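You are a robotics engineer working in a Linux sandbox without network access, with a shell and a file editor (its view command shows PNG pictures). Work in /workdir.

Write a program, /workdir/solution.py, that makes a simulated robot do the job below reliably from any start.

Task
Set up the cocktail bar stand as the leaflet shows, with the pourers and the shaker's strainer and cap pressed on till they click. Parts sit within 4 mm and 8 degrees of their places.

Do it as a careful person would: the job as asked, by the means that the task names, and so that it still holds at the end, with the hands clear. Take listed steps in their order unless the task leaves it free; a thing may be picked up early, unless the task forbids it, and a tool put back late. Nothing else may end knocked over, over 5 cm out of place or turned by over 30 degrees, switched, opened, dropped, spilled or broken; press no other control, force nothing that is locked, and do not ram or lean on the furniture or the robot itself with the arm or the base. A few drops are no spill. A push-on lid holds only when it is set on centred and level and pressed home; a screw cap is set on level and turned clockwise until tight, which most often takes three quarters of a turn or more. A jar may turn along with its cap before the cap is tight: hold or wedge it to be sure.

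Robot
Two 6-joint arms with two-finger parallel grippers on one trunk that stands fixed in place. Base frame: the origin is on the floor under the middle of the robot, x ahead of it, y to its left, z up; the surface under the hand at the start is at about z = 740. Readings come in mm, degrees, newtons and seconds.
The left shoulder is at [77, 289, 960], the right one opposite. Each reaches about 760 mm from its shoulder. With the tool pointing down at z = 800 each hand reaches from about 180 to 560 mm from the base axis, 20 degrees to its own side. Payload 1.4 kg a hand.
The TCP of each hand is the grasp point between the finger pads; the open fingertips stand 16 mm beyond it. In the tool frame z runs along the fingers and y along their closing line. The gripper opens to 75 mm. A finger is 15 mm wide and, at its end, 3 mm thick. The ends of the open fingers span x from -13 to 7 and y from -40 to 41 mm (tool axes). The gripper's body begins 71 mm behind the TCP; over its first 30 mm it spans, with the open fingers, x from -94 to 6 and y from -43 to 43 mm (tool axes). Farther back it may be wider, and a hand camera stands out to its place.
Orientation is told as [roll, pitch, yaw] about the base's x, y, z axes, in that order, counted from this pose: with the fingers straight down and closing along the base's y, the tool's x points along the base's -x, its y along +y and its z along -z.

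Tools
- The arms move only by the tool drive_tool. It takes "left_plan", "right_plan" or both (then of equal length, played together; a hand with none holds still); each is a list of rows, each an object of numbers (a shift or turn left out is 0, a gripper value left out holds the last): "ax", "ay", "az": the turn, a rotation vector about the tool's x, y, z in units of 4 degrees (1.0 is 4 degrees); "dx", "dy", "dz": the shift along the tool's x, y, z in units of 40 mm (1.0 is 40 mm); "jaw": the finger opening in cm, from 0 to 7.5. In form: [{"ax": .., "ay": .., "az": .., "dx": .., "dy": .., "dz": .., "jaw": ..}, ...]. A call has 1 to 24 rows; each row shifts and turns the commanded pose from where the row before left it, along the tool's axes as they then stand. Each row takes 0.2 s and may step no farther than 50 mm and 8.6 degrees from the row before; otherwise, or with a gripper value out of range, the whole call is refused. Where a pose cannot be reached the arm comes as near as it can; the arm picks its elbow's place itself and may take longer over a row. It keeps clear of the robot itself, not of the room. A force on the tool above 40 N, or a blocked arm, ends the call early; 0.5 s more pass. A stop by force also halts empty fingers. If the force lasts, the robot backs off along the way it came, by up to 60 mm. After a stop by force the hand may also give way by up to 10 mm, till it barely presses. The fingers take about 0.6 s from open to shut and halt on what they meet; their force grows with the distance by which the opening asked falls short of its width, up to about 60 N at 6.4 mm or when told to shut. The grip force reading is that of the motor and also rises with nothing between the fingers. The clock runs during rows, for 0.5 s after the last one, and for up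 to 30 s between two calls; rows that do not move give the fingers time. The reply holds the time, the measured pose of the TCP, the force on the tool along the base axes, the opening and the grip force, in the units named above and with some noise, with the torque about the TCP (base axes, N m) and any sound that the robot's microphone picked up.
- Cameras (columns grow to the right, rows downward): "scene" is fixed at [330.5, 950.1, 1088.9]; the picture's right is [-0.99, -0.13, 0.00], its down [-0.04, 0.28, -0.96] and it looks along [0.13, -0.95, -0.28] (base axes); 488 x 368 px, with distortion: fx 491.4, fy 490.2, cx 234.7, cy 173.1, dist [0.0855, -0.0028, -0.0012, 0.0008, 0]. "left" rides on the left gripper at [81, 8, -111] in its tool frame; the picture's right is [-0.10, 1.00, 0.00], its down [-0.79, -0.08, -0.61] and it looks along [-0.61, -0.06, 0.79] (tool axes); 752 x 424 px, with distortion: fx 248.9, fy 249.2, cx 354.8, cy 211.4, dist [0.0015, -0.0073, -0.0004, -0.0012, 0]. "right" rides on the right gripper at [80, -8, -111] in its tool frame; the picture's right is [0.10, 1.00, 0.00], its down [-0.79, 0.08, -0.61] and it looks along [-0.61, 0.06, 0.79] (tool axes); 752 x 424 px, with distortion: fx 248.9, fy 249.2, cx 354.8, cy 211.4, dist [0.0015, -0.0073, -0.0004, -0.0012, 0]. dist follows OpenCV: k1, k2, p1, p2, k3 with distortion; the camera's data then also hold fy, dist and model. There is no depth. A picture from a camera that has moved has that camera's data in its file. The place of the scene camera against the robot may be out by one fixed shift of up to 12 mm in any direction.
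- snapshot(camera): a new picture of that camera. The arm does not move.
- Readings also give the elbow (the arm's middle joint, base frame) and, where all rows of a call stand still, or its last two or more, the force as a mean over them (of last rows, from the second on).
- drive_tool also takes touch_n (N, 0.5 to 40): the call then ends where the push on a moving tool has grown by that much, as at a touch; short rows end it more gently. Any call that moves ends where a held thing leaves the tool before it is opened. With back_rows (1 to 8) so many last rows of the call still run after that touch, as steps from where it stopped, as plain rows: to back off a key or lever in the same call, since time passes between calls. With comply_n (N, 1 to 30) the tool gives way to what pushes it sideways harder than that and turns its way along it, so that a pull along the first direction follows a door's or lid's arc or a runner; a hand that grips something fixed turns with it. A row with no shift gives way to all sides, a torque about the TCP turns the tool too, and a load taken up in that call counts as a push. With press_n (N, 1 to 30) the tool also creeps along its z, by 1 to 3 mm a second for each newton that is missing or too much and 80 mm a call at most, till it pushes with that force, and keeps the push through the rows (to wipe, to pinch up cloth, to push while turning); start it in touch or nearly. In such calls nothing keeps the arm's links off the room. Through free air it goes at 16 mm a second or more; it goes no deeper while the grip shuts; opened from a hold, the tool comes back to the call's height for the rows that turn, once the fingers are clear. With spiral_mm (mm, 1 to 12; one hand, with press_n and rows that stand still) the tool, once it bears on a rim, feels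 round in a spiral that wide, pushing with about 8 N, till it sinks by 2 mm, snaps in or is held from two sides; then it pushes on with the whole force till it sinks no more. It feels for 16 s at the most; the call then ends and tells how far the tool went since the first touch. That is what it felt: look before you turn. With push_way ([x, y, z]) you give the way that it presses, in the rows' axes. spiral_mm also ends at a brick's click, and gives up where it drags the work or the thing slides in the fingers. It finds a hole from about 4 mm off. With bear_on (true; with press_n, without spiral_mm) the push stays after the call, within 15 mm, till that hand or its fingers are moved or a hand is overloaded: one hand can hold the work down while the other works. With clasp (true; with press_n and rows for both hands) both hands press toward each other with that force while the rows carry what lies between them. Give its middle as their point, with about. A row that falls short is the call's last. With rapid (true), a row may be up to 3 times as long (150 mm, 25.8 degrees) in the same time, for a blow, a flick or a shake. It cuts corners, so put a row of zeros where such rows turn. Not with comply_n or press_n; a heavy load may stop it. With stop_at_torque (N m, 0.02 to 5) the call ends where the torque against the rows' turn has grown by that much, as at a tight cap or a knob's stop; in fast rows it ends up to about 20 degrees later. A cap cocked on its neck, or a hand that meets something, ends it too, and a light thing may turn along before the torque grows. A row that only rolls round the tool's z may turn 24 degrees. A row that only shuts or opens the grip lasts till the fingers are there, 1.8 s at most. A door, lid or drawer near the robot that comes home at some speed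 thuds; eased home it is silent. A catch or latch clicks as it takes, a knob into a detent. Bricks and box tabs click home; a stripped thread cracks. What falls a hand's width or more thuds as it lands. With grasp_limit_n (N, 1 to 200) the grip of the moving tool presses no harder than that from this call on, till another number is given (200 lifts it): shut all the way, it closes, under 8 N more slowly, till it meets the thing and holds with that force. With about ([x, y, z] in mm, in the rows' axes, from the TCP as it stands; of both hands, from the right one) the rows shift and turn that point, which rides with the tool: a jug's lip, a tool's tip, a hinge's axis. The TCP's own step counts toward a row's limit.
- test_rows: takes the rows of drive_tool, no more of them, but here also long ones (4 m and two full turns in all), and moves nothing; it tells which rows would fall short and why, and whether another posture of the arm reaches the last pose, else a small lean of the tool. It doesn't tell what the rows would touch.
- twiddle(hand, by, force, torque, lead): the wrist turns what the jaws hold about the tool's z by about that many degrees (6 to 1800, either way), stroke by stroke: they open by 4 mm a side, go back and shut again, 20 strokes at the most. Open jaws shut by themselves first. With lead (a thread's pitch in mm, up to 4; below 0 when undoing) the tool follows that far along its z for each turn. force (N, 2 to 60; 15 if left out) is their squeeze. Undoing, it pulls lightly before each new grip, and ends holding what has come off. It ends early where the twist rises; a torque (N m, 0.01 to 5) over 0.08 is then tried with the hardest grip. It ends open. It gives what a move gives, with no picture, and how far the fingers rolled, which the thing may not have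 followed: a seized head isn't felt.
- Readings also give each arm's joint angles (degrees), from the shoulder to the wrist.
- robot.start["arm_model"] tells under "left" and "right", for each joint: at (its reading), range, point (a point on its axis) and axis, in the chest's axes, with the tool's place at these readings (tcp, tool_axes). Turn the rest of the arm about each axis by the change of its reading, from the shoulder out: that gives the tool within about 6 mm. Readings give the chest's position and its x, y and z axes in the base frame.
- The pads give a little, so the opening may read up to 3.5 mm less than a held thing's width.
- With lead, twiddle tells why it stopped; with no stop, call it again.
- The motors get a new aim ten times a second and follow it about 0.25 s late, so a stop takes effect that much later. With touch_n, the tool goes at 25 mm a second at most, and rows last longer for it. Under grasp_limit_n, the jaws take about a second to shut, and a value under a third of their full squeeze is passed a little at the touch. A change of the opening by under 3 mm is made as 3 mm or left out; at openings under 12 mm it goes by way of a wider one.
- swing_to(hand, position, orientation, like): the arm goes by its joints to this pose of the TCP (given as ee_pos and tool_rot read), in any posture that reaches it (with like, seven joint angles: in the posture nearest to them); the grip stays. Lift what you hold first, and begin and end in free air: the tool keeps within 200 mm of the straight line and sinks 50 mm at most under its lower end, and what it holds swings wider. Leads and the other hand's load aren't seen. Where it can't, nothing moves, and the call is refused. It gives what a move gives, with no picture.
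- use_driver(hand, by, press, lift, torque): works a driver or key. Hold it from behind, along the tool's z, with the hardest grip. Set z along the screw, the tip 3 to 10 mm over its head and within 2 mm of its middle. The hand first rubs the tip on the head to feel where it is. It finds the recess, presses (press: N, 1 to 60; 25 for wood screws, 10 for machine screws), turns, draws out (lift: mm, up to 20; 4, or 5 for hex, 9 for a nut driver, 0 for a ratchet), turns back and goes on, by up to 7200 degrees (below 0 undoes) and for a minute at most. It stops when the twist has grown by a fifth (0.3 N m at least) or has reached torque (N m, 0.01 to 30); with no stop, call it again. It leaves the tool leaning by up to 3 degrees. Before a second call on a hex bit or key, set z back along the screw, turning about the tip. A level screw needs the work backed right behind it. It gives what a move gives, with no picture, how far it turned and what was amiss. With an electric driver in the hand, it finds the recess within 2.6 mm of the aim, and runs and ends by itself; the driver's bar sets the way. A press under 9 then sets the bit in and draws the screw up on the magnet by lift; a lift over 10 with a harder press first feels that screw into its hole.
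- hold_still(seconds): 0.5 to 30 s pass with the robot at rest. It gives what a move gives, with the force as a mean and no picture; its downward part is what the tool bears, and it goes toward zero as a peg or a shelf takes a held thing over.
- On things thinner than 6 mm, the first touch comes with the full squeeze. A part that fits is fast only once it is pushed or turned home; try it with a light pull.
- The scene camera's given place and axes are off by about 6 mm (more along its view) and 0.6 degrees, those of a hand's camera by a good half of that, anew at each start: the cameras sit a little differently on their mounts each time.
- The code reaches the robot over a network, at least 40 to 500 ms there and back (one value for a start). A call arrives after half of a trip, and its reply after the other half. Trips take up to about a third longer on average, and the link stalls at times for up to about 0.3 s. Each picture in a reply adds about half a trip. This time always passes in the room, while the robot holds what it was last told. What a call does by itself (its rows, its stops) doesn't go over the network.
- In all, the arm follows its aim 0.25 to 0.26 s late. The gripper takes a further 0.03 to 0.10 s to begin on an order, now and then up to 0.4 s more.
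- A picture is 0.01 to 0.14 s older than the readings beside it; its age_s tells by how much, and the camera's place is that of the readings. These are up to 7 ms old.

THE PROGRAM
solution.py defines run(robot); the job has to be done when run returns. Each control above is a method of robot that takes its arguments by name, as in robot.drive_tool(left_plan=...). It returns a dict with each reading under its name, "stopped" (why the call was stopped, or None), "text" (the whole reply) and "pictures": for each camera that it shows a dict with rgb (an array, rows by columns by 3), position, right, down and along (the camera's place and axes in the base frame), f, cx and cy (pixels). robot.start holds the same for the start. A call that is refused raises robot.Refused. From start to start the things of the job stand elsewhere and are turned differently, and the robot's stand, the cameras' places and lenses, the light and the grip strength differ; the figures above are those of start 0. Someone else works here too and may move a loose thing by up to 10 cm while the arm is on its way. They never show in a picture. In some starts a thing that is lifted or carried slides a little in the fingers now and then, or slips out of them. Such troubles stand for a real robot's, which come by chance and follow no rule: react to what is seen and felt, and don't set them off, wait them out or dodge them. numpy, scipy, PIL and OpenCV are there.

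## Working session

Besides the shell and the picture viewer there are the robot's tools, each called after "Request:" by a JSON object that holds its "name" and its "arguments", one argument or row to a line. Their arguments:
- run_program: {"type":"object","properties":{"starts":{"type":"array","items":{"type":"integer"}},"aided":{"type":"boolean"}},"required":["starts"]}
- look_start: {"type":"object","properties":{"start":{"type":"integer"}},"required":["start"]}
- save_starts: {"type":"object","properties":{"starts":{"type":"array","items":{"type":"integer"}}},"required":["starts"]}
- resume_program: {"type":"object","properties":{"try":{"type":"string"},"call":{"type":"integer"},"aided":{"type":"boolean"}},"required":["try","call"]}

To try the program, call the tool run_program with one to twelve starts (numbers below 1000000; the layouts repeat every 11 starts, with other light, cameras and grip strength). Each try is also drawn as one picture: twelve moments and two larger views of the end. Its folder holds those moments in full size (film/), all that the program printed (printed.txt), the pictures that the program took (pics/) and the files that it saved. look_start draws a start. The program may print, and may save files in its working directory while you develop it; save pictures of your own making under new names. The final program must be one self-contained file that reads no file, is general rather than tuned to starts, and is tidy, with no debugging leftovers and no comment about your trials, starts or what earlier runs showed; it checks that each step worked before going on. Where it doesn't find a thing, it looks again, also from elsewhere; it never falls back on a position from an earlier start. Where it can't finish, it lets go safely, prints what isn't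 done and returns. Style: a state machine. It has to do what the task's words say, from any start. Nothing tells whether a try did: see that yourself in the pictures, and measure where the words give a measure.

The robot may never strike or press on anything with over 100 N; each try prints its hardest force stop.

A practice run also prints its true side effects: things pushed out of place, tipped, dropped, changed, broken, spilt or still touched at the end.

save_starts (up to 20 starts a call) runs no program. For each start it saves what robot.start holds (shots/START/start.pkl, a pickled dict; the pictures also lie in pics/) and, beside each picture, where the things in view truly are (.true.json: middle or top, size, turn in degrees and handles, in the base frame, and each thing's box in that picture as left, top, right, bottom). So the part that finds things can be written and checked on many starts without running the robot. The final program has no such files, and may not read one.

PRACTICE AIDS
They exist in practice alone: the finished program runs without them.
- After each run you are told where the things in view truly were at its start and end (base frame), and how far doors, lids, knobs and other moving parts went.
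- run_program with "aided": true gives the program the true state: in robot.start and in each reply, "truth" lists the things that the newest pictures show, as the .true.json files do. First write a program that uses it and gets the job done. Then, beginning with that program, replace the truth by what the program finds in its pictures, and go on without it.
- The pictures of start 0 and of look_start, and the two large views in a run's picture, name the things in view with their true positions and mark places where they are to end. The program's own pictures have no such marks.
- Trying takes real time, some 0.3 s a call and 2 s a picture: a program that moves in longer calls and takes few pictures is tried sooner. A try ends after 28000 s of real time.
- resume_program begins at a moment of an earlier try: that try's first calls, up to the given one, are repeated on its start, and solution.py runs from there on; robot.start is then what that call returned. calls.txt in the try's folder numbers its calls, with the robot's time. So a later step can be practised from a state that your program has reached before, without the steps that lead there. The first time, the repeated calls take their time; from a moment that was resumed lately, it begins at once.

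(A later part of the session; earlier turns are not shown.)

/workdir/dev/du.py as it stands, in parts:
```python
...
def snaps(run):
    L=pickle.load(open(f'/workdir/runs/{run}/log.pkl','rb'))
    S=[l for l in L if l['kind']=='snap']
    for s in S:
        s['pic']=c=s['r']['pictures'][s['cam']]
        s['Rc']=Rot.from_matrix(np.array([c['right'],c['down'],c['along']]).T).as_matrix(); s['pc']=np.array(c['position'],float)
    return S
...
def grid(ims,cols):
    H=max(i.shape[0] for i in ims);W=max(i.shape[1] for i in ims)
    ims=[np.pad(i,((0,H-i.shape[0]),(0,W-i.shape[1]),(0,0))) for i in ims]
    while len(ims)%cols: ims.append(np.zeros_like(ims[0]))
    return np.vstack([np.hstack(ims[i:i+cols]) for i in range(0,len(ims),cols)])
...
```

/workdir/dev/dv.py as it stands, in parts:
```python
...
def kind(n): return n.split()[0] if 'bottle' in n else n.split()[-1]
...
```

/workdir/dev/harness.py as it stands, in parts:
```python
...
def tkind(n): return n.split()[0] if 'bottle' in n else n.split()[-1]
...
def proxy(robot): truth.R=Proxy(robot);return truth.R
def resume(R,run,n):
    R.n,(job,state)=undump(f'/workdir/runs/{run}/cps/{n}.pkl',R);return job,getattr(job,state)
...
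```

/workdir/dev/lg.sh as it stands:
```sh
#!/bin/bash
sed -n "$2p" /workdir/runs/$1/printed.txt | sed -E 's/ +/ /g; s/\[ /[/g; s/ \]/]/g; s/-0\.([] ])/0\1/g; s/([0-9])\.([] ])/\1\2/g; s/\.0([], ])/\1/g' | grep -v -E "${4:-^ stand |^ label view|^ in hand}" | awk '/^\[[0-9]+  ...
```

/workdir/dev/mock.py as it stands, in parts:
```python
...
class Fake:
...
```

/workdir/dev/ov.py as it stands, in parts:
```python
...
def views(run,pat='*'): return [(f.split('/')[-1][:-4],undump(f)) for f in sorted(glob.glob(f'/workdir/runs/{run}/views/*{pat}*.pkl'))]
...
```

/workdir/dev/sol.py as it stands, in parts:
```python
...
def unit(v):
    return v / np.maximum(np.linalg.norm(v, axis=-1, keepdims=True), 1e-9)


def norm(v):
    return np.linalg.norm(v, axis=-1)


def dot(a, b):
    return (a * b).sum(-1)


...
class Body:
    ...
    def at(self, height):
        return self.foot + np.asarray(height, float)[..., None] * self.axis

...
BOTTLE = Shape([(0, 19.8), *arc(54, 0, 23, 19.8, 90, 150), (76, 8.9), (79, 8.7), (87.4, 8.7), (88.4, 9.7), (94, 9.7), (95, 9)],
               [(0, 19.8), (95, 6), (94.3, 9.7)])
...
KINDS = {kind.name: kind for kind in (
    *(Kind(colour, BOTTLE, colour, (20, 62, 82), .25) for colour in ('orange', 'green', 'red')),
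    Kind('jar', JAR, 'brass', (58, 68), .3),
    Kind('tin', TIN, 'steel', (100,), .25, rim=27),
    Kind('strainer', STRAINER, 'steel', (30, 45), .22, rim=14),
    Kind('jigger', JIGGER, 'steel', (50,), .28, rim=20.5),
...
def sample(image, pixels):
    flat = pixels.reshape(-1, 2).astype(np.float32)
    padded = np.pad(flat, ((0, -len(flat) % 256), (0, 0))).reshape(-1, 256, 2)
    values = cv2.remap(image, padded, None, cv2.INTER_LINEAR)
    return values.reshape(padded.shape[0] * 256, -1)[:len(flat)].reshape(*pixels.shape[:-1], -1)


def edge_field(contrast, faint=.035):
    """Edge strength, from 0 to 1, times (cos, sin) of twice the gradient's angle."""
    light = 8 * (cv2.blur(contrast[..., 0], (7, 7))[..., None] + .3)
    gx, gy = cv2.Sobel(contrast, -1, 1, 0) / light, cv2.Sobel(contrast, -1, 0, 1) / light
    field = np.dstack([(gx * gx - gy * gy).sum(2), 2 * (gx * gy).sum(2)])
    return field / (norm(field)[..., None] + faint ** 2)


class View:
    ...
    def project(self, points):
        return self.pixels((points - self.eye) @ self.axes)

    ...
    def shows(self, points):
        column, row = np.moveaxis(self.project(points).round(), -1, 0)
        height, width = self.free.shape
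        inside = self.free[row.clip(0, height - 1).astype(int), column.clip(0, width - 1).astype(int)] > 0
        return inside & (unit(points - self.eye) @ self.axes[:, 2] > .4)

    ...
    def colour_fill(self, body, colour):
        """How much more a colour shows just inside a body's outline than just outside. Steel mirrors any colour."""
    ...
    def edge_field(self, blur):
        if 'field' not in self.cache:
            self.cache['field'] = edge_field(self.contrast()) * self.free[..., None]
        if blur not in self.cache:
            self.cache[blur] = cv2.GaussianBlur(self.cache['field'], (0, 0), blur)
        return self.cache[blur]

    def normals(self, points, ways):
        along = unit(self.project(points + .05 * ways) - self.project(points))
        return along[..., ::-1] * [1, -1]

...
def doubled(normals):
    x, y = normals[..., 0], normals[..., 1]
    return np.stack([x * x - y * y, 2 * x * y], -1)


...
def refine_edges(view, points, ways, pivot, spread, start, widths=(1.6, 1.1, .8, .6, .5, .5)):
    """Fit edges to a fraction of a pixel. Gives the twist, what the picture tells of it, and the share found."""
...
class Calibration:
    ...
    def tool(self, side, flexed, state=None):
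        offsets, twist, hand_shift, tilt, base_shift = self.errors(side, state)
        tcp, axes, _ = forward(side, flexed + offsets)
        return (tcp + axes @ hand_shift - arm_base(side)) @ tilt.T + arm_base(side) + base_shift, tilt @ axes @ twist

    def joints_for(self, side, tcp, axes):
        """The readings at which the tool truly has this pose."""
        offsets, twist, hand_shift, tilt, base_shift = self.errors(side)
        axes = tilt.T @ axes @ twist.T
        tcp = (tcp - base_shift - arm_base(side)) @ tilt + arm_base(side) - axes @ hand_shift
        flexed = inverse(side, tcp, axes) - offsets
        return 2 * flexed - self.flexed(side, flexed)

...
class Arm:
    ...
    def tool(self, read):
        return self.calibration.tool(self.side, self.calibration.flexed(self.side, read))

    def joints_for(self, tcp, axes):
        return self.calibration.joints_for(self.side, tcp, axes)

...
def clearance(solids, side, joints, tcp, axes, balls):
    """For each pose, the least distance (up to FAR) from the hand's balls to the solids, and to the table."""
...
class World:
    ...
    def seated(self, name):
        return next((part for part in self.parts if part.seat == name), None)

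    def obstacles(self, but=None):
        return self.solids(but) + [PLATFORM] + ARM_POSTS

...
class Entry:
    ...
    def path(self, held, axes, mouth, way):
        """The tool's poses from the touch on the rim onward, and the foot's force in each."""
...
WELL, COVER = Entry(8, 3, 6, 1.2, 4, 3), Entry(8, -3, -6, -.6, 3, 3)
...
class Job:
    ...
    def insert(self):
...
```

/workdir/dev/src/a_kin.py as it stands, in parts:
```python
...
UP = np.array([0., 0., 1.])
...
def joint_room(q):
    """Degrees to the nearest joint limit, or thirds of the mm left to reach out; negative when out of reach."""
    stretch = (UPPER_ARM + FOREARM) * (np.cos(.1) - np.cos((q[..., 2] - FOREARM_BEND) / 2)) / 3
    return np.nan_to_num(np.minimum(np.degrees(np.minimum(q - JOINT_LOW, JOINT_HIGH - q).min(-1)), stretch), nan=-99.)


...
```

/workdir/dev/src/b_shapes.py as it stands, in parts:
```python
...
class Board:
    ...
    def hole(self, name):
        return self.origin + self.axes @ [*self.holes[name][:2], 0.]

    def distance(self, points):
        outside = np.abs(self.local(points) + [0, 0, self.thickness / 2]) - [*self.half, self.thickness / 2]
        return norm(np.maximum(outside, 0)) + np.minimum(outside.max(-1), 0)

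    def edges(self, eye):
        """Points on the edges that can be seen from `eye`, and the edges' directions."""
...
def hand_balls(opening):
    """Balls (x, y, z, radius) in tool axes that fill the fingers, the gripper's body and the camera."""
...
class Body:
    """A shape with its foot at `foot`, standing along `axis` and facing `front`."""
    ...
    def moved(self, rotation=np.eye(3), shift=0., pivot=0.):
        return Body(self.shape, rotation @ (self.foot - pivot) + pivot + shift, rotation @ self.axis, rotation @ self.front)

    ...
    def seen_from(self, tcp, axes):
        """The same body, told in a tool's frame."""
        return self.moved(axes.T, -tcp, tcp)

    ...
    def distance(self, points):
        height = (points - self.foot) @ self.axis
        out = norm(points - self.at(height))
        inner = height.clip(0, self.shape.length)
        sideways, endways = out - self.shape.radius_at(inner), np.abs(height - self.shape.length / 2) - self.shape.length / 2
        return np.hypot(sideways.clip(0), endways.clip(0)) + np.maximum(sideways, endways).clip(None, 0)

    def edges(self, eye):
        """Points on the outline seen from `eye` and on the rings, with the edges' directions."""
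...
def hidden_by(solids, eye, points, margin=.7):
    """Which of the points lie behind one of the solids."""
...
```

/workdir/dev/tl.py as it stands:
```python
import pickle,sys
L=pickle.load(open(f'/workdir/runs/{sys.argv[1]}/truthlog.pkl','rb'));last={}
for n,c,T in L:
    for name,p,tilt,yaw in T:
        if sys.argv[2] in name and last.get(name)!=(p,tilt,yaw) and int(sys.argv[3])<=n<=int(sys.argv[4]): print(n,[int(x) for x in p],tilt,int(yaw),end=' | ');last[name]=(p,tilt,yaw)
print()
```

```bash
cd /workdir/dev; sed -n '/^def search_edges/,/^def fit_edges/p' src/c_view.py; sed -n '/^class Body/,/^class Board/p' src/b_shapes.py
```

```text
def search_edges(view, points, ways, pivot, spread, blurs):
    """The turn and shift, drawn from the covariance `spread`, that best lays the edges on the picture's."""
    pixels, motion = view.project(points), view.motion(points, pivot)
    wanted = doubled(view.normals(points, ways))
    mean, now = np.zeros(6), spread
    for k, blur in enumerate(blurs):
        twists = RNG.multivariate_normal(mean, now, 400 if k else 1200, method='eigh')
        moved = pixels + (twists @ motion.reshape(-1, 6).T).reshape(len(twists), -1, 2)
        score = np.einsum('tpc,pc->t', sample(view.edge_field(blur), moved), wanted)
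        best = twists[np.argsort(-score)[:12]]
        mean = best[:4].mean(0)
        now = np.cov(best.T) + spread * .1 ** (1 + .5 * k)
    return mean


def refine_edges(view, points, ways, pivot, spread, start, widths=(1.6, 1.1, .8, .6, .5, .5)):
    """Fit edges to a fraction of a pixel. Gives the twist, what the picture tells of it, and the share found."""
    normals = view.normals(points, ways)
    slope = np.einsum('pc,pck->pk', normals, view.motion(points, pivot))
    offsets = np.arange(-6, 6.1, .5)
    lines = sample(view.contrast(), view.project(points)[:, None] + offsets[:, None] * normals[:, None])
    strength = norm(lines[:, 2:] - lines[:, :-2]) / (lines[..., 0].mean(1, keepdims=True) + .3)
    before, here, after = strength[:, :-2], strength[:, 1:-1], strength[:, 2:]
    places = offsets[2:-2] + .25 * (before - after) / np.minimum(before - 2 * here + after, -1e-6)
    peaks = np.where((here > before) & (here >= after), here ** 2 / (here ** 2 + .04 ** 2), 0)
    prior, twist = np.linalg.inv(spread), np.zeros(6)
    for width in widths:
        pull = peaks / (1 + ((places - (slope @ twist)[:, None]) / width) ** 2) ** 2
        nearest = pull.argmax(1)[:, None]
        weight, target = np.take_along_axis(pull, nearest, 1), np.take_along_axis(places, nearest, 1)
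        weighted = slope * weight / (EDGE_NOISE * width / widths[-1]) ** 2
        information = weighted.T @ slope
        twist = np.linalg.solve(information + prior, (weighted.T @ target)[:, 0] - prior @ start)
    return twist, information, float(weight.mean())


def fit_edges(view, edges, pivot, spread, blurs=(), rounds=2):
class Body:
    """A shape with its foot at `foot`, standing along `axis` and facing `front`."""

    def __init__(self, shape, foot, axis=UP, front=(-1., .01, .01)):
        self.shape, self.foot, self.axis = shape, np.array(foot, float), np.array(axis, float)
        side = unit(np.cross(self.axis, front))
        self.front = np.cross(side, self.axis)
        self.axes = np.column_stack([self.front, side, self.axis])
        self.middle, self.reach = self.at(shape.length / 2), np.hypot(shape.length / 2, shape.radius)
        self.lies = bool(self.axis[2] < .7)

    def at(self, height):
        return self.foot + np.asarray(height, float)[..., None] * self.axis

    def moved(self, rotation=np.eye(3), shift=0., pivot=0.):
        return Body(self.shape, rotation @ (self.foot - pivot) + pivot + shift, rotation @ self.axis, rotation @ self.front)

    def twisted(self, twist, pivot):
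        return self.moved(turn(twist[:3]), twist[3:], pivot)

    def seen_from(self, tcp, axes):
        """The same body, told in a tool's frame."""
        return self.moved(axes.T, -tcp, tcp)

    def carried(self, tcp, axes):
        """A body that is told in a tool's frame, as it is in the room."""
        return self.moved(axes, tcp)

    def balls(self):
        """Small balls (x, y, z, radius) that line the surface."""
        balls = []
        for height in np.linspace(2, self.shape.length - 2, int(self.shape.length / 14) + 2):
            radius = max(self.shape.radius_at(height + np.array([-4, 0, 4])).max() - 2, 0)
            out = heading(np.linspace(0, 2 * np.pi, int(radius / 2.5) + (4 if radius > 1 else 1), endpoint=False))
            balls.append(np.c_[self.at(height) + radius * out @ self.axes.T, 2 + 0 * out[:, 0]])
        return np.vstack(balls)

    def distance(self, points):
        height = (points - self.foot) @ self.axis
        out = norm(points - self.at(height))
        inner = height.clip(0, self.shape.length)
        sideways, endways = out - self.shape.radius_at(inner), np.abs(height - self.shape.length / 2) - self.shape.length / 2
        return np.hypot(sideways.clip(0), endways.clip(0)) + np.maximum(sideways, endways).clip(None, 0)

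    def edges(self, eye):
        """Points on the outline seen from `eye` and on the rings, with the edges' directions."""
        level = (eye - self.foot) @ self.axis
        toward = eye - self.at(level)
        away, toward = norm(toward), unit(toward)
        side = np.cross(self.axis, toward)
        (height, radius), (rise, flare) = self.shape.samples.T, self.shape.slopes.T
        cos = (radius - flare / np.maximum(rise, 1e-6) * (height - level)) / max(away, 1e-6)
        rim = np.abs(cos) < 1
        points, ways = [], []
        for sign in (1, -1):
            out = cos[rim, None] * toward + sign * np.sqrt(1 - cos[rim, None] ** 2) * side
            points.append(self.at(height[rim]) + radius[rim, None] * out)
            ways.append(unit(np.cross(rise[rim, None] * out - flare[rim, None] * self.axis, points[-1] - eye)))
        for height, radius in self.shape.rings:
            angle = np.linspace(0, 2 * np.pi, int(8 + 2.5 * radius), endpoint=False)[:, None]
            out = np.cos(angle) * toward + np.sin(angle) * side
            points.append(self.at(height) + radius * out)
            ways.append(np.cross(self.axis, out))
        points, ways = np.vstack(points), np.vstack(ways)
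        seen = ~hidden_by([self], eye, points, -.25)
        return points[seen], ways[seen]


def hidden_by(solids, eye, points, margin=.7):
    """Which of the points lie behind one of the solids."""
    hidden = np.zeros(len(points), bool)
    way = unit(eye - points)
    for solid in solids:
        middle, reach, limit = solid.middle, solid.reach + 1, -1. if isinstance(solid, Board) else margin
        nearest = dot(middle - points, way)
        near = ~hidden & (nearest > -reach) & (norm(points + nearest[:, None] * way - middle) < reach)
        if near.any():
            first = np.maximum(nearest[near] - reach, 0)[:, None]
            steps = first + (nearest[near, None] + reach - first) * np.linspace(.1, 1, 40) ** 1.5
            hidden[near] = solid.distance(points[near, None] + steps[..., None] * way[near, None]).min(1) < limit
    return hidden


BOTTLE = Shape([(0, 19.8), *arc(54, 0, 23, 19.8, 90, 150), (76, 8.9), (79, 8.7), (87.4, 8.7), (88.4, 9.7), (94, 9.7), (95, 9)],
               [(0, 19.8), (95, 6), (94.3, 9.7)])
LABEL_HEIGHTS, GLASS_HEIGHTS, LABEL_REACH = np.arange(26, 53, 2), (17, 19, 58, 60, 62), np.radians(72)
JAR = Shape([(0, 23.8), (54.3, 23.8), (56.6, 23.2), (66.5, 23.2), (67.5, 22.4)], [(0, 23.8), (56.6, 23.2), (67, 22.4)])
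JIGGER = Shape([(0, 15.6), (20, 16.3), (49.7, 21)], [(0, 15.6), (49.7, 21)])
TIN = Shape([(0, 23.8), (99.6, 27.7)], [(0, 23.8), (99.6, 26.2)])
STRAINER = Shape([(0, 29.9), *arc(11, 10, 19, 19.9, 90, 165), (31, 14), (45, 14)], [(0, 29.9), (31, 14), (45, 14)])
CAP = Shape([(0, 17), (21.8, 17), (24, 15)], [(0, 17), (24, 15)])
POURER = Shape([(0, 4.8), (11.2, 5), (11.3, 9.8), (23, 9.8), (29.5, 3.2), (45, 1.9)],
               [(0, 4.8), (11.2, 5), (11.3, 9.8), (23, 9.8), (45, 1.9)])
MUDDLER = Shape([(0, 12), (25, 12), (50, 8), (80, 7.2), (100, 8.6), (125, 11), (132, 11), (138, 9.5), (142, 6.5)],
                [(0, 12), (142, 6.5)])
STIRRER = Shape([(0, 1), (2, 2.5), (133, 2.5), *arc(141, 0, 8, 8, 22.5, 180)])
PICK = Shape([(0, .2), (6, 1.6), (69.5, 1.6), *arc(80, 0, 10.5, 7, 15, 180)])

# Colours as the two contrasts with the table's colour (see View.contrast), and their spreads.
COLOURS = {'red': (1.2, .27, .4, .25), 'orange': (.75, .65, .22, .22), 'green': (-.85, 0, .35, .3),
           'brass': (.2, .62, .15, .18), 'olive': (-.35, .42, .2, .2), 'walnut': (.45, .36, .14, .14),
           'steel': (-.18, -.26, .09, .14), 'paper': (-.2, -.35, .1, .15), 'pine': (-.04, .16, .06, .08)}


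class Kind:
    """A kind of part: its shape, the heights on it that show its colour, and the score of a sure find."""

    def __init__(self, name, shape, colour, heights, sure, count=1, floor=TABLE, lies=False, rim=0):
        self.name, self.shape, self.colour, self.heights, self.sure = name, shape, colour, heights, sure
        self.count, self.floor, self.lies, self.rim = count, floor, lies, rim

    def resting(self, lying, floor, yaw=0.):
        """The part on a floor, over the origin: upright, or on its side with its top toward the heading `yaw`."""
        if not lying:
            return Body(self.shape, floor * UP)
        height, radius = self.shape.profile.T
        slopes = np.linspace(-.4, .4, 81)
        lifts = (radius + slopes[:, None] * (.45 * self.shape.length - height)).max(1)
        slope = slopes[lifts.argmin()]
        axis = unit(heading(np.float64(yaw)) + slope * UP)
        foot = (floor + lifts.min()) * UP - .45 * self.shape.length * axis
        return Body(self.shape, foot - (foot + np.mean(self.heights) * axis) * [1, 1, 0], axis)


RACK_FLOOR = 744.
KINDS = {kind.name: kind for kind in (
    *(Kind(colour, BOTTLE, colour, (20, 62, 82), .25) for colour in ('orange', 'green', 'red')),
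    Kind('jar', JAR, 'brass', (58, 68), .3),
    Kind('tin', TIN, 'steel', (100,), .25, rim=27),
    Kind('strainer', STRAINER, 'steel', (30, 45), .22, rim=14),
    Kind('jigger', JIGGER, 'steel', (50,), .28, rim=20.5),
    Kind('cap', CAP, 'steel', (24,), .25, rim=14.5),
    Kind('muddler', MUDDLER, 'walnut', (45, 90, 132), .25, floor=RACK_FLOOR),
    Kind('stirrer', STIRRER, 'steel', (141,), .2, floor=RACK_FLOOR),
    Kind('pick', PICK, 'olive', (79,), .14, count=4, floor=RACK_FLOOR),
    Kind('pourer', POURER, 'brass', (18,), .14, count=3, lies=True))}
```

```bash
cd /workdir/dev; cat > t3.py <<'E'
from ov import *
from harness import tkind
import collections
def feats(v,kind,b,solids):
    p,w=b.edges(v.eye);g=v.shows(p)&~hidden_by(solids,v.eye,p);share=g.mean();p,w=p[g],w[g]
    if len(p)<8: return None
    _,_,found=refine_edges(v,p,w,b.middle,np.eye(6)*1e-8,np.zeros(6))
    n=v.normals(p,w);ax=unit(np.diff(v.project(b.at([0,b.shape.length])),axis=0)[0]);cross=np.abs(n@ax)>.45
    e=dot(sample(v.edge_field(1.2),v.project(p)),doubled(n))
    f2=refine_edges(v,p[cross],w[cross],b.middle,np.eye(6)*1e-8,np.zeros(6))[2] if cross.sum()>3 else 0
    return found,v.colour_fill(b,kind.colour),e.mean(),e[cross].mean() if cross.any() else 0,f2,share
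S=collections.defaultdict(list)
for run in sys.argv[1:]:
    for name,v in views(run,'sight_'):
        k=KINDS[name.split('_')[-1]];b=v.body;b=Body(b.shape,b.foot,b.axis,b.front)
        d=min([norm(np.array(t['centre'])-b.middle) for t in v.truth or [] if tkind(t['name'])==k.name]+[999])
        if k.name=='cap' and d==999: d=0
        f=feats(v,k,b,v.solids)
        if f and (d<13 or d>30): S[('bottle' if k.shape is BOTTLE else k.name,b.lies,d<13)].append(f)
for k in sorted(S):
    q=np.percentile(S[k],[2,15,50] if k[2] else [50,85,100],axis=0).T[:5];print(k[0],'lies'*k[1],'TRUE' if k[2] else 'false',len(S[k]),*q)
E
./py t3.py 037_start0 037_start2 037_start3 037_start4
```

```text
bottle  false 3 [0.1 0.2 0.2] [0.3 0.4 0.5] [0.3 0.3 0.3] [0.2 0.4 0.4] [0.1 0.2 0.3]
bottle  TRUE 175 [0.3 0.3 0.4] [0.1 0.3 0.4] [0.5 0.6 0.7] [0.3 0.5 0.6] [0.2 0.3 0.4]
bottle lies false 7 [0.3 0.4 0.5] [0.4 0.5 0.5] [0.5 0.8 0.8] [0.2 0.7 0.7] [0.2 0.3 0.3]
bottle lies TRUE 13 [0.2 0.3 0.4] [0.2 0.4 0.5] [0.4 0.6 0.7] [0.2 0.5 0.6] [0.2 0.3 0.4]
cap  TRUE 34 [0.2 0.3 0.4] [0.3 0.3 0.3] [0.3 0.4 0.5] [0.2 0.4 0.5] [0.3 0.3 0.4]
jar  TRUE 14 [0.3 0.4 0.4] [0.2 0.3 0.3] [0.6 0.6 0.7] [0.5 0.6 0.7] [0.3 0.3 0.5]
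jigger  TRUE 20 [0.3 0.3 0.4] [0.3 0.3 0.3] [0.4 0.4 0.5] [0.4 0.5 0.6] [0.2 0.3 0.4]
muddler  TRUE 11 [0.2 0.3 0.3] [-0.   0.2  0.5] [0.3 0.5 0.6] [0.3 0.3 0.5] [0.2 0.3 0.4]
pick  TRUE 46 [0.2 0.3 0.4] [-0.1  0.2  0.3] [0.2 0.3 0.5] [-0.2  0.3  0.6] [0.1 0.2 0.4]
pourer  TRUE 44 [0.3 0.4 0.5] [0.1 0.3 0.4] [0.2 0.4 0.5] [0.  0.2 0.5] [0.2 0.3 0.4]
pourer lies false 179 [0.2 0.2 0.5] [0.  0.1 0.3] [0.1 0.2 0.5] [0.  0.2 0.5] [0.1 0.2 0.7]
pourer lies TRUE 90 [0.2 0.3 0.4] [-0.2  0.3  0.4] [0.2 0.3 0.4] [0.1 0.2 0.3] [0.2 0.3 0.3]
stirrer  false 19 [0.1 0.2 0.4] [0.3 0.3 0.3] [0.1 0.3 0.5] [0.  0.1 0.3] [0.1 0.2 0.3]
stirrer  TRUE 23 [0.2 0.2 0.3] [0.3 0.3 0.3] [0.2 0.3 0.4] [-0.2  0.2  0.3] [0.1 0.1 0.3]
stirrer lies false 53 [0.2 0.4 0.5] [0.3 0.3 0.3] [0.4 0.5 0.6] [-0.1  0.1  0.3] [0.1 0.2 0.2]
stirrer lies TRUE 7 [0.2 0.2 0.3] [0.3 0.3 0.3] [0.4 0.4 0.5] [-0.  -0.   0.3] [0.  0.1 0.1]
strainer  TRUE 32 [0.2 0.2 0.3] [0.3 0.3 0.3] [0.3 0.3 0.4] [0.3 0.3 0.4] [0.2 0.2 0.3]
tin  TRUE 18 [0.3 0.3 0.4] [0.3 0.3 0.3] [0.4 0.5 0.6] [0.  0.3 0.8] [0.  0.2 0.5]
```

```bash
cd /workdir/dev; ./lg.sh 037_start3 72,215 260 "^ stand |^ label view|^ in hand|^ sight " ; python3 tl.py 037_start3 green 130 420 | cut -c1-1000
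```

```text
130 lower: held [0.2 0.1 -0.1] [-0.1 0.4 0.1] T[-9, 3, -1] z[756, 853] tilt2 yaw-90.0 | foot [-0.2 0.2 -14.2] [0, 0, 6] |
135 inspect:
136 check_label: label error 1.3 T[-10, 2, 0] z[756, 851] tilt0 yaw-90 stand -0.3 |
140 plan:green cost 10.4 left axis [0.2 0 -1] at [209 180.7 787.5] |
140 approach: ! call 141 drive_tool {'left hand out of reach, approached as far as the arm can': "row 17 (row 17: the arm would meet the robot's body; short by 9 mm and 0 degrees)"} |TROUBLE green: the left arm fell short |
145 make_sure: make sure 0.97 [0.1 -0.9 -2.2] |
152 plan:green cost 10.5 left axis [0.2 0 -1] at [209.1 179.9 785.3] |
152 approach:
154 grasp: at grip [-0.1 2.6 0.4] [0.6 1.4 -0.2] | closed 39 39.6 |
163 lift: held [-6.6 -0.1 -3.3] [-0.4 -3.9 0.1] T[-9, 0, 1] z[762, 858] tilt2 yaw-129.0 |
165 carry: put cost 6.5 [495.2 55.4 756] [0 0 1] |
166 insert: held [-0.6 0.1 -0.3] [-0.1 -0.4 0] T[-10, 0, -1] z[800, 898] tilt3 yaw-96.0 | touch 1.9 way 1 [-2.1 -0.9 2.3] | held [-0.6 0.1 -0.3] [-0.1 -0.4 0] T[-9, 0, 0] z[770, 868] tilt4 yaw-96.0 | foot [-3.7 -2.7 0.1] [3.4, -0.4, 3.7] |
182 withdraw:
184 insert: held [0.5 0.5 0.3] [-0.4 0.3 0.1] T[-10, -1, 2] z[783, 881] tilt4 yaw-96.0 | touch 9.1 way -1 [-6 -3.8 25.4] |
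189 withdraw:
191 insert: held [-3.7 0.6 -1.1] [-0.1 -4.2 0] T[-7, 2, 21] z[800, 902] tilt12 yaw-95.0 | touch 3 way 0 [-0.9 -1 -4] | held [2.1 1.2 1.6] [-0.3 -0.1 0] T[-7, 3, 20] z[770, 870] tilt6 yaw-96.0 | foot [10.8 -3.3 -19.8] [-4, 0.6, -0.7] |
204 lower: held [-6.1 0 -1.7] [-0.2 -10 -0.1] T[-7, 5, 22] z[769, 868] tilt6 yaw-96.0 | foot [3 12 -21.5] [2.3, -1.1, -1] |
206 withdraw:
208 insert: held [-1.3 -0.1 -0.4] [-0.1 -2.7 -0.2] T[-7, 5, 21] z[802, 901] tilt6 yaw-96.0 | touch 11.2 way -1 [-9.8 -7.4 30.3] |
214 withdraw:
216 insert: SLID 2.3 [-4.6 -0.5 13.6] | held [-2.7 -0.1 14.4] [-0.1 3.6 -0.2] T[-3, 24, 51] z[821, 925] tilt32 yaw-94.0 | touch 0.4 way 1 [-2.3 -2.3 -6.8] | held [-1 0 -0.5] [0 -0.5 0] T[-7, 6, 53] z[793, 896] tilt14 yaw-96.0 | foot [-10.9 -2.7 -27.9] [-2.7, -
227 lower: held [-1 0.1 -0.5] [0 -0.6 0] T[-7, 5, 54] z[793, 895] tilt14 yaw-96.0 | foot [1.3 15.1 -28.6] [1.8, -0.9, -1.6] |
229 withdraw:
231 insert: held [2.1 0 1] [0.1 1.5 0.1] T[-5, 7, 53] z[832, 935] tilt14 yaw-95.0 | touch 2.9 way -1 [-1.1 1.4 -7.1] | held [11.3 -1.2 4.9] [0.6 6.3 -0.3] T[-6, 12, 51] z[782, 885] tilt12 yaw-95.0 | foot [4.9 2.4 -36.9] [2, 0.6, -1.2] |
246 lower: held [-8.9 -0.7 -3.5] [0.4 -4.9 0.1] T[-7, 3, 53] z[785, 885] tilt7 yaw-95.0 | foot [-0.6 25.3 -35.6] [-0.1, 1.3, -2.2] |
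248 withdraw:
250 insert: held [-2 0.4 -0.9] [-0.2 -1.2 0] T[-6, 1, 51] z[831, 932] tilt7 yaw-95.0 | touch 0.7 way 0 [-2.3 1.1 -7.4] | held [0 0.5 -0.1] [-0.1 0.2 0.2] T[-5, 8, 49] z[793, 897] tilt15 yaw-96.0 | foot [9.1 -6.4 -23.1] [-4.2, 0.4, -0.9] |
263 lower: held [11.1 -1.8 4.8] [1.1 6.3 -0.3] T[-6, 14, 49] z[789, 891] tilt14 yaw-96.0 | foot [-0.9 -2.1 -27.8] [2.1, 0.2, -1.4] |
268 inspect:
269 make_sure: make sure 0 [-2.9 -2.9 -0.1] |TROUBLE green: the part is lost |
276 search: candidate green [486.2 12.6 789.8] [0 -1 0] 1.08 T[-8, 10, 0] z[765, 815] tilt92 yaw3.0 |
130 [200, 181, 787] 0 -129 | 163 [199, 182, 788] 0 -129 | 164 [206, 181, 810] 2 -129 | 166 [489, 59, 849] 2 -96 | 167 [489, 59, 849] 3 -96 | 168 [486, 54, 842] 5 -95 | 169 [489, 52, 837] 5 -96 | 170 [485, 52, 822] 4 -97 | 171 [482, 53, 822] 5 -96 | 173 [488, 51, 829] 5 -96 | 174 [487, 53, 830] 5 -96 | 175 [486, 53, 830] 5 -96 | 176 [484, 53, 828] 5 -97 | 177 [482, 53, 823] 5 -97 | 178 [482, 53, 821] 5 -97 | 179 [483, 52, 821] 5 -97 | 181 [483, 59, 819] 4 -96 | 184 [486, 58, 832] 4 -96 | 185 [485, 58, 832] 4 -96 | 186 [487, 57, 841] 12 -96 | 187 [488, 57, 842] 12 -95 | 191 [489, 57, 851] 12 -95 | 193 [479, 56, 846] 10 -96 | 194 [481, 55, 846] 11 -97 | 195 [481, 54, 847] 12 -97 | 196 [481, 53, 847] 12 -98 | 197 [480, 55, 842] 11 -98 | 198 [477, 56, 841] 10 -98 | 199 [478, 56, 841] 10 -97 | 200 [479, 55, 840] 10 -97 | 201 [479, 55, 837] 10 -97 | 202 [478, 56, 833] 10 -97 | 203 [479, 57, 821] 6 -96 | 204 [478, 58, 820] 6 -96 | 205 [488, 59, 819] 6 -96 | 208 [489, 59, 851] 6 -96 | 210 [493,
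```

```bash
cd /workdir/dev; ls ../runs/037_start3/pics | grep png | sed -n '150,190p' | tr '\n' ' '; sed -n '183,192p' ../runs/037_start3/calls.txt | tr '\n' ' '; ls ../runs/037_start3 ../runs/037_start3/film | tr '\n' ' '; ./lg.sh 037_start3 104,126 400 "^ label view"
```

```text
1474_right.png 1485_right.png 1492_right.png 1503_right.png 1507_right.png 1509_right.png 1519_right.png 1523_right.png 1525_right.png 1528_right.png 1530_right.png 1532_right.png 1543_right.png 1550_right.png 1558_right.png 1560_right.png 1562_right.png 1564_right.png 1566_right.png 1571_right.png 1578_right.png 1591_right.png 1595_right.png 1597_right.png 1599_right.png 1601_right.png 1604_right.png 1607_right.png 1609_right.png 160_left.png 1613_left.png 1615_left.png 1618_left.png 1623_right.png 1639_right.png 163_left.png 1641_right.png 1645_left.png 1649_right.png 1663_right.png 1665_right.png 183 390.1 s drive_tool 184 391.8 s drive_tool 185 392.1 s snapshot 186 395.1 s drive_tool 187 397.8 s drive_tool 188 400.1 s drive_tool 189 402.4 s drive_tool 190 403.5 s drive_tool 191 405.2 s drive_tool 192 405.6 s snapshot ../runs/037_start3: calls.txt cps film film.png pics printed.txt solution.py truthlog.pkl views  ../runs/037_start3/film: 00_0s.png 01_84s.png 02_151s.png 03_303s.png 04_467s.png 05_791s.png 06_976s.png 07_1339s.png 08_1653s.png 09_2256s.png 10_2637s.png 11_3064s.png 
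154 grasp: at grip [-0.1 2.6 0.4] [0.6 1.4 -0.2] | closed 39 39.6 |
163 lift: in hand 0.134 | held [-6.6 -0.1 -3.3] [-0.4 -3.9 0.1] T[-9, 0, 1] z[762, 858] tilt2 yaw-129.0 |
165 carry: put cost 6.5 [495.2 55.4 756] [0 0 1] |
166 insert: in hand 0.205 | held [-0.6 0.1 -0.3] [-0.1 -0.4 0] T[-10, 0, -1] z[800, 898] tilt3 yaw-96.0 | stand [-1.1 0.2 2.4] 0.52 | touch 1.9 way 1 [-2.1 -0.9 2.3] | in hand 0.204 | held [-0.6 0.1 -0.3] [-0.1 -0.4 0] T[-9, 0, 0] z[770, 868] tilt4 yaw-96.0 | stand [-1.5 -0.5 1.8] 0.46 | foot [-3.7 -2.7 0.1] [3.4, -0.4, 3.7] |
182 withdraw:
184 insert: in hand 0.21 | held [0.5 0.5 0.3] [-0.4 0.3 0.1] T[-10, -1, 2] z[783, 881] tilt4 yaw-96.0 | stand [-0.8 0.8 0.6] 0.45 | touch 9.1 way -1 [-6 -3.8 25.4] |
```

```bash
cd /workdir/dev; cat > pv.py <<'E'
"""pv.py run n1 n2 ...: pictures nearest to those calls"""
import sys,glob,cv2,numpy as np,json
sys.path.insert(0,'/workdir/dev');from du import grid,jpg
run=sys.argv[1];calls=[l.split() for l in open(f'/workdir/runs/{run}/calls.txt') if l[0].isdigit()]
F=sorted(glob.glob(f'/workdir/runs/{run}/pics/*.png'),key=lambda f:int(f.split('/')[-1].split('_')[0]))
F=[f for f in F if not f.split('/')[-1].startswith('000')];snaps=[int(c[0]) for c in calls if c[-1]=='snapshot'];print(len(F),len(snaps),[f.split('/')[-1] for f in F[:8]],snaps[:8])
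E
python3 pv.py 037_start3; cat ../runs/037_start3/pics/160_left.json | cut -c1-400
```

```text
353 353 ['006_left.png', '008_left.png', '011_left.png', '013_left.png', '016_left.png', '018_left.png', '021_left.png', '023_left.png'] [5, 7, 9, 11, 13, 15, 17, 19]
{"position": [386.2, 170.6, 886.3], "right": [0.4391, 0.8979, 0.0299], "down": [0.5438, -0.2921, 0.7868], "along": [0.7152, -0.3292, -0.6166], "f": 248.9, "cx": 354.8, "cy": 211.4, "fy": 249.2, "dist": [0.0015, -0.0073, -0.0004, -0.0012, 0], "model": "radial", "age_s": 0.015}
```

```bash
cd /workdir/dev; cat > pv.py <<'E'
"""pv.py run n1 n2 ...: pictures of the first snapshots at or after those calls"""
import sys,glob,cv2,numpy as np,json
sys.path.insert(0,'/workdir/dev');from du import grid,jpg
run=sys.argv[1];calls=[l.split() for l in open(f'/workdir/runs/{run}/calls.txt') if l[0].isdigit()]
F=sorted(glob.glob(f'/workdir/runs/{run}/pics/*.png'),key=lambda f:int(f.split('/')[-1].split('_')[0]))
F=[f for f in F if not f.split('/')[-1].startswith('000')];snaps=[int(c[0]) for c in calls if c[-1]=='snapshot'];ims=[]
for n in map(int,sys.argv[2:]):
    k=np.searchsorted(snaps,n);im=np.ascontiguousarray(cv2.imread(F[k])[::-1,::-1,::-1][:,60:692]);im=((im/255.)**.8*255).astype(np.uint8);cv2.putText(im,f'{snaps[k]} {F[k][-9:-4]}',(3,16),0,.55,(255,255,0),2);ims.append(im)
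jpg(grid(ims,2))
E
python3 pv.py 037_start3 167 180 192 205
```

```text
(no output)
```

View /workdir/v/a.jpg

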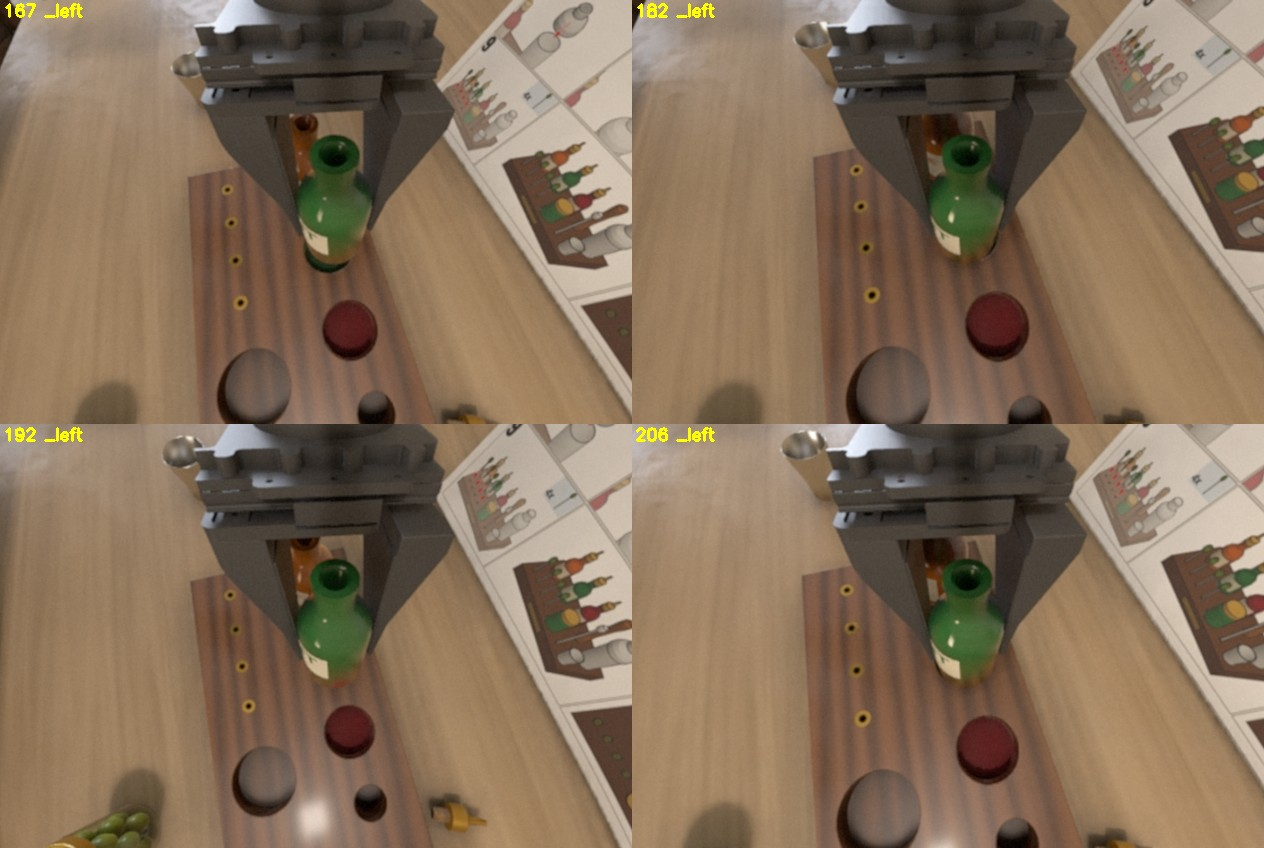

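```bash
cd /workdir/dev; cat > t4.py <<'E'
from ov import *
import harness,mock
F=mock.Fake(3);R=harness.proxy(F);job,st=harness.resume(R,'037_start3',152);w=job.world;arm=w.arms[0];g=[p for p in w.parts if p.kind.name=='green'][0]
for name,v in views('037_start3','_green'):
    if hasattr(v,'held') and 160<v.call<212:
        q=v.joints;tcp,A=w.calibration.tool('left',q);gap,_=clearance(w.obstacles(g),'left',q[None],tcp[None],A[None],hand_balls(40))
        print(name,v.call,np.degrees(q),'room',joint_room(q).round(1),'gap',gap,tcp,'z',A[:,2])
        if v.call==185:
            al=unit(np.cross(UP,A[:,1]));mouth=w.stand.hole('green')
            for way in (al,-al,np.cross(UP,al),-np.cross(UP,al)):
                t,ax,_=WELL.path(v.held,A,mouth,way);j=arm.joints_for(t,ax);print(way,joint_room(j).min(),clearance(w.obstacles(g),'left',j,t,ax,hand_balls(58))[0].min(),np.degrees(j[0]))
E
./py t4.py; sed -n '/^def joint_room/,/^def hand_balls/p;/^def hand_balls/,/^def /p;/^LIMITS\|^JOINT/p' src/a_kin.py
```

```text
036_held_green 165 [-17.3   7.2 144.5  36.  -10.4 -62.7] room 30.5 gap [15.4] [212.6 178.8 809.4] z [-0.1 -0.1 -1. ]
037_held_green 167 [-19.5  53.7  60.9  66.3 -14.2 -98.2] room 13.5 gap [16.6] [497.7  55.6 850.1] z [-0.  -0.2 -1. ]
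038_try_green 182 [-19.3  56.3  63.6  62.9 -15.9 -97.9] room 15.2 gap [2.6] [491.3  54.7 819.8] z [-0.1 -0.2 -1. ]
039_held_green 185 [-19.1  56.8  60.3  66.4 -15.9 -97.8] room 13.1 gap [5.2] [494.2  55.6 830.6] z [-0.1 -0.2 -1. ]
[-0.2 -1.   0. ] 10.031320112990766 5.91990963322953 [ -22.3   59.    55.7   69.    -8.1 -101.1]
[ 0.2  1.  -0. ] 13.289651247160592 5.28825234752269 [-16.8  58.1  62.9  61.7 -23.9 -95.3]
[ 1.  -0.2  0. ] -6.72123337768586 -7.089849114315202 [-19.1  71.4  34.7  85.  -17.1 -97.6]
[-1.   0.2 -0. ] 13.289651247160592 5.91990963322953 [-20.   49.5  76.4  48.8 -14.6 -98.6]
040_held_green 192 [-16.8  55.1  62.2  64.8 -24.2 -96.5] room 14.3 gap [9.9] [496.9  53.9 850.1] z [-0.1 -0.4 -0.9]
041_try_green 204 [-18.9  55.9  65.   62.5 -18.2 -97.2] room 16.0 gap [6.2] [486.7  53.5 821.2] z [-0.1 -0.3 -1. ]
042_try_green 206 [-18.4  55.9  65.4  59.9 -18.  -97.2] room 16.3 gap [-1.8] [495.9  55.2 819. ] z [-0.1 -0.3 -1. ]
043_held_green 209 [-18.3  55.2  59.4  67.7 -18.  -97.2] room 12.6 gap [14.1] [497.9  55.9 850.4] z [-0.1 -0.3 -1. ]
JOINT_LOW = np.radians([-148, -88, 2, -88, -88, -118])
JOINT_HIGH = np.radians([148, 118, 175, 88, 88, 118])
def joint_room(q):
    """Degrees to the nearest joint limit, or thirds of the mm left to reach out; negative when out of reach."""
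    stretch = (UPPER_ARM + FOREARM) * (np.cos(.1) - np.cos((q[..., 2] - FOREARM_BEND) / 2)) / 3
    return np.nan_to_num(np.minimum(np.degrees(np.minimum(q - JOINT_LOW, JOINT_HIGH - q).min(-1)), stretch), nan=-99.)


def gravity_torque(side, q):
    """Rough torque of the arm's own weight on each joint, N m."""
    tcp, axes, links = forward(side, q[..., None, :] + 1e-4 * np.eye(7, 6))
    height = 1.1 * links[..., 0, 2] + .95 * links[..., 1, 2] + 1.2 * (tcp + axes @ [-38., 0., -120.])[..., 2]
    return 9.81e-3 * (height[..., 6:] - height[..., :6]) / 1e-4
```

```bash
cd /workdir/dev; sed -n '/^def hand_balls/,/^def \|^class /p' src/*.py | head -24; cat > t4.py <<'E'
from ov import *
import harness,mock
F=mock.Fake(3);R=harness.proxy(F);job,st=harness.resume(R,'037_start3',152);w=job.world;arm=w.arms[0];g=[p for p in w.parts if p.kind.name=='green'][0]
o=w.seated('orange').body;print(o.foot)
v=[v for n,v in views('037_start3','held_green') if v.call==192][0]
tcp,A=w.calibration.tool('left',v.joints);print(tcp,A.T)
for op in (40,58):
  B=hand_balls(op)
  for dz in (0,-10,-14,-25,-38):
    c=tcp+dz*UP+B[:,:3]@A.T;d=o.distance(c)-B[:,3];k=d.argmin();print(op,dz,d[k].round(1),B[k],c[k])
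# orange bottle in tool frame at the block
print(o.moved(shift=14*UP).seen_from(tcp,A).at([95,88,60]))
E
./py t4.py
```

```text
def hand_balls(opening):
    """Balls (x, y, z, radius) in tool axes that fill the fingers, the gripper's body and the camera."""
    balls = []
    for z in (14.7, 9, 3, -4, -12, -22, -34, -47, -60):
        radius = finger_thickness(z) / 2
        count = int((FINGER_FRONT - finger_back(z)) / max(6, 2 * radius)) + 2
        balls += [(x, sign * (opening / 2 + radius), z, radius) for sign in (1, -1)
                  for x in np.linspace(FINGER_FRONT - radius, finger_back(z) + radius, count)]
    balls += [(-94, sign * (opening / 2 + 10), -66, 12) for sign in (1, -1)]
    balls += [(x, y, -82, 17) for x in (-8, -44, -80) for y in (-30, 0, 30)]
    balls += [(-44, 0, z, 32) for z in (-115, -145, -175)] + [(x, 0, -121, 10) for x in range(0, 71, 14)]
    balls += [(88, y, -120.5, 14) for y in (-7, 7)]
    return np.array(balls, float)


def arc(height, radius, half_length, half_width, first, last):
[495.5 119.6 756. ]
[496.9  53.9 850.1] [[-0.1 -0.9  0.4]
 [-1.   0.2  0. ]
 [-0.1 -0.4 -0.9]]
40 0 9.9 [-41.9  28.4 -34.    8.4] [478.  109.8 865.5]
40 -10 3.6 [-41.9  28.4 -34.    8.4] [478.  109.8 855.5]
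40 -14 1.5 [-51.5  31.  -47.   11. ] [478.  123.9 859.8]
40 -25 -2.7 [-51.5  31.  -47.   11. ] [478.  123.9 848.8]
40 -38 -2.8 [-48.3  32.5 -60.   12.5] [477.3 126.2 849. ]
58 0 15.4 [-41.9  37.4 -34.    8.4] [469.2 111.3 865.8]
58 -10 10.8 [-41.9  37.4 -34.    8.4] [469.2 111.3 855.8]
58 -14 9.1 [-51.5  40.  -47.   11. ] [469.1 125.4 860. ]
58 -25 6.3 [-51.5  40.  -47.   11. ] [469.1 125.4 849. ]
58 -38 3.3 [-44.   0. -82.  17.] [510.7 125.4 869.9]
[[-53.6  12.8 -38.9]
 [-56.3  12.6 -32.5]
 [-67.4  11.8  -6.8]]
```

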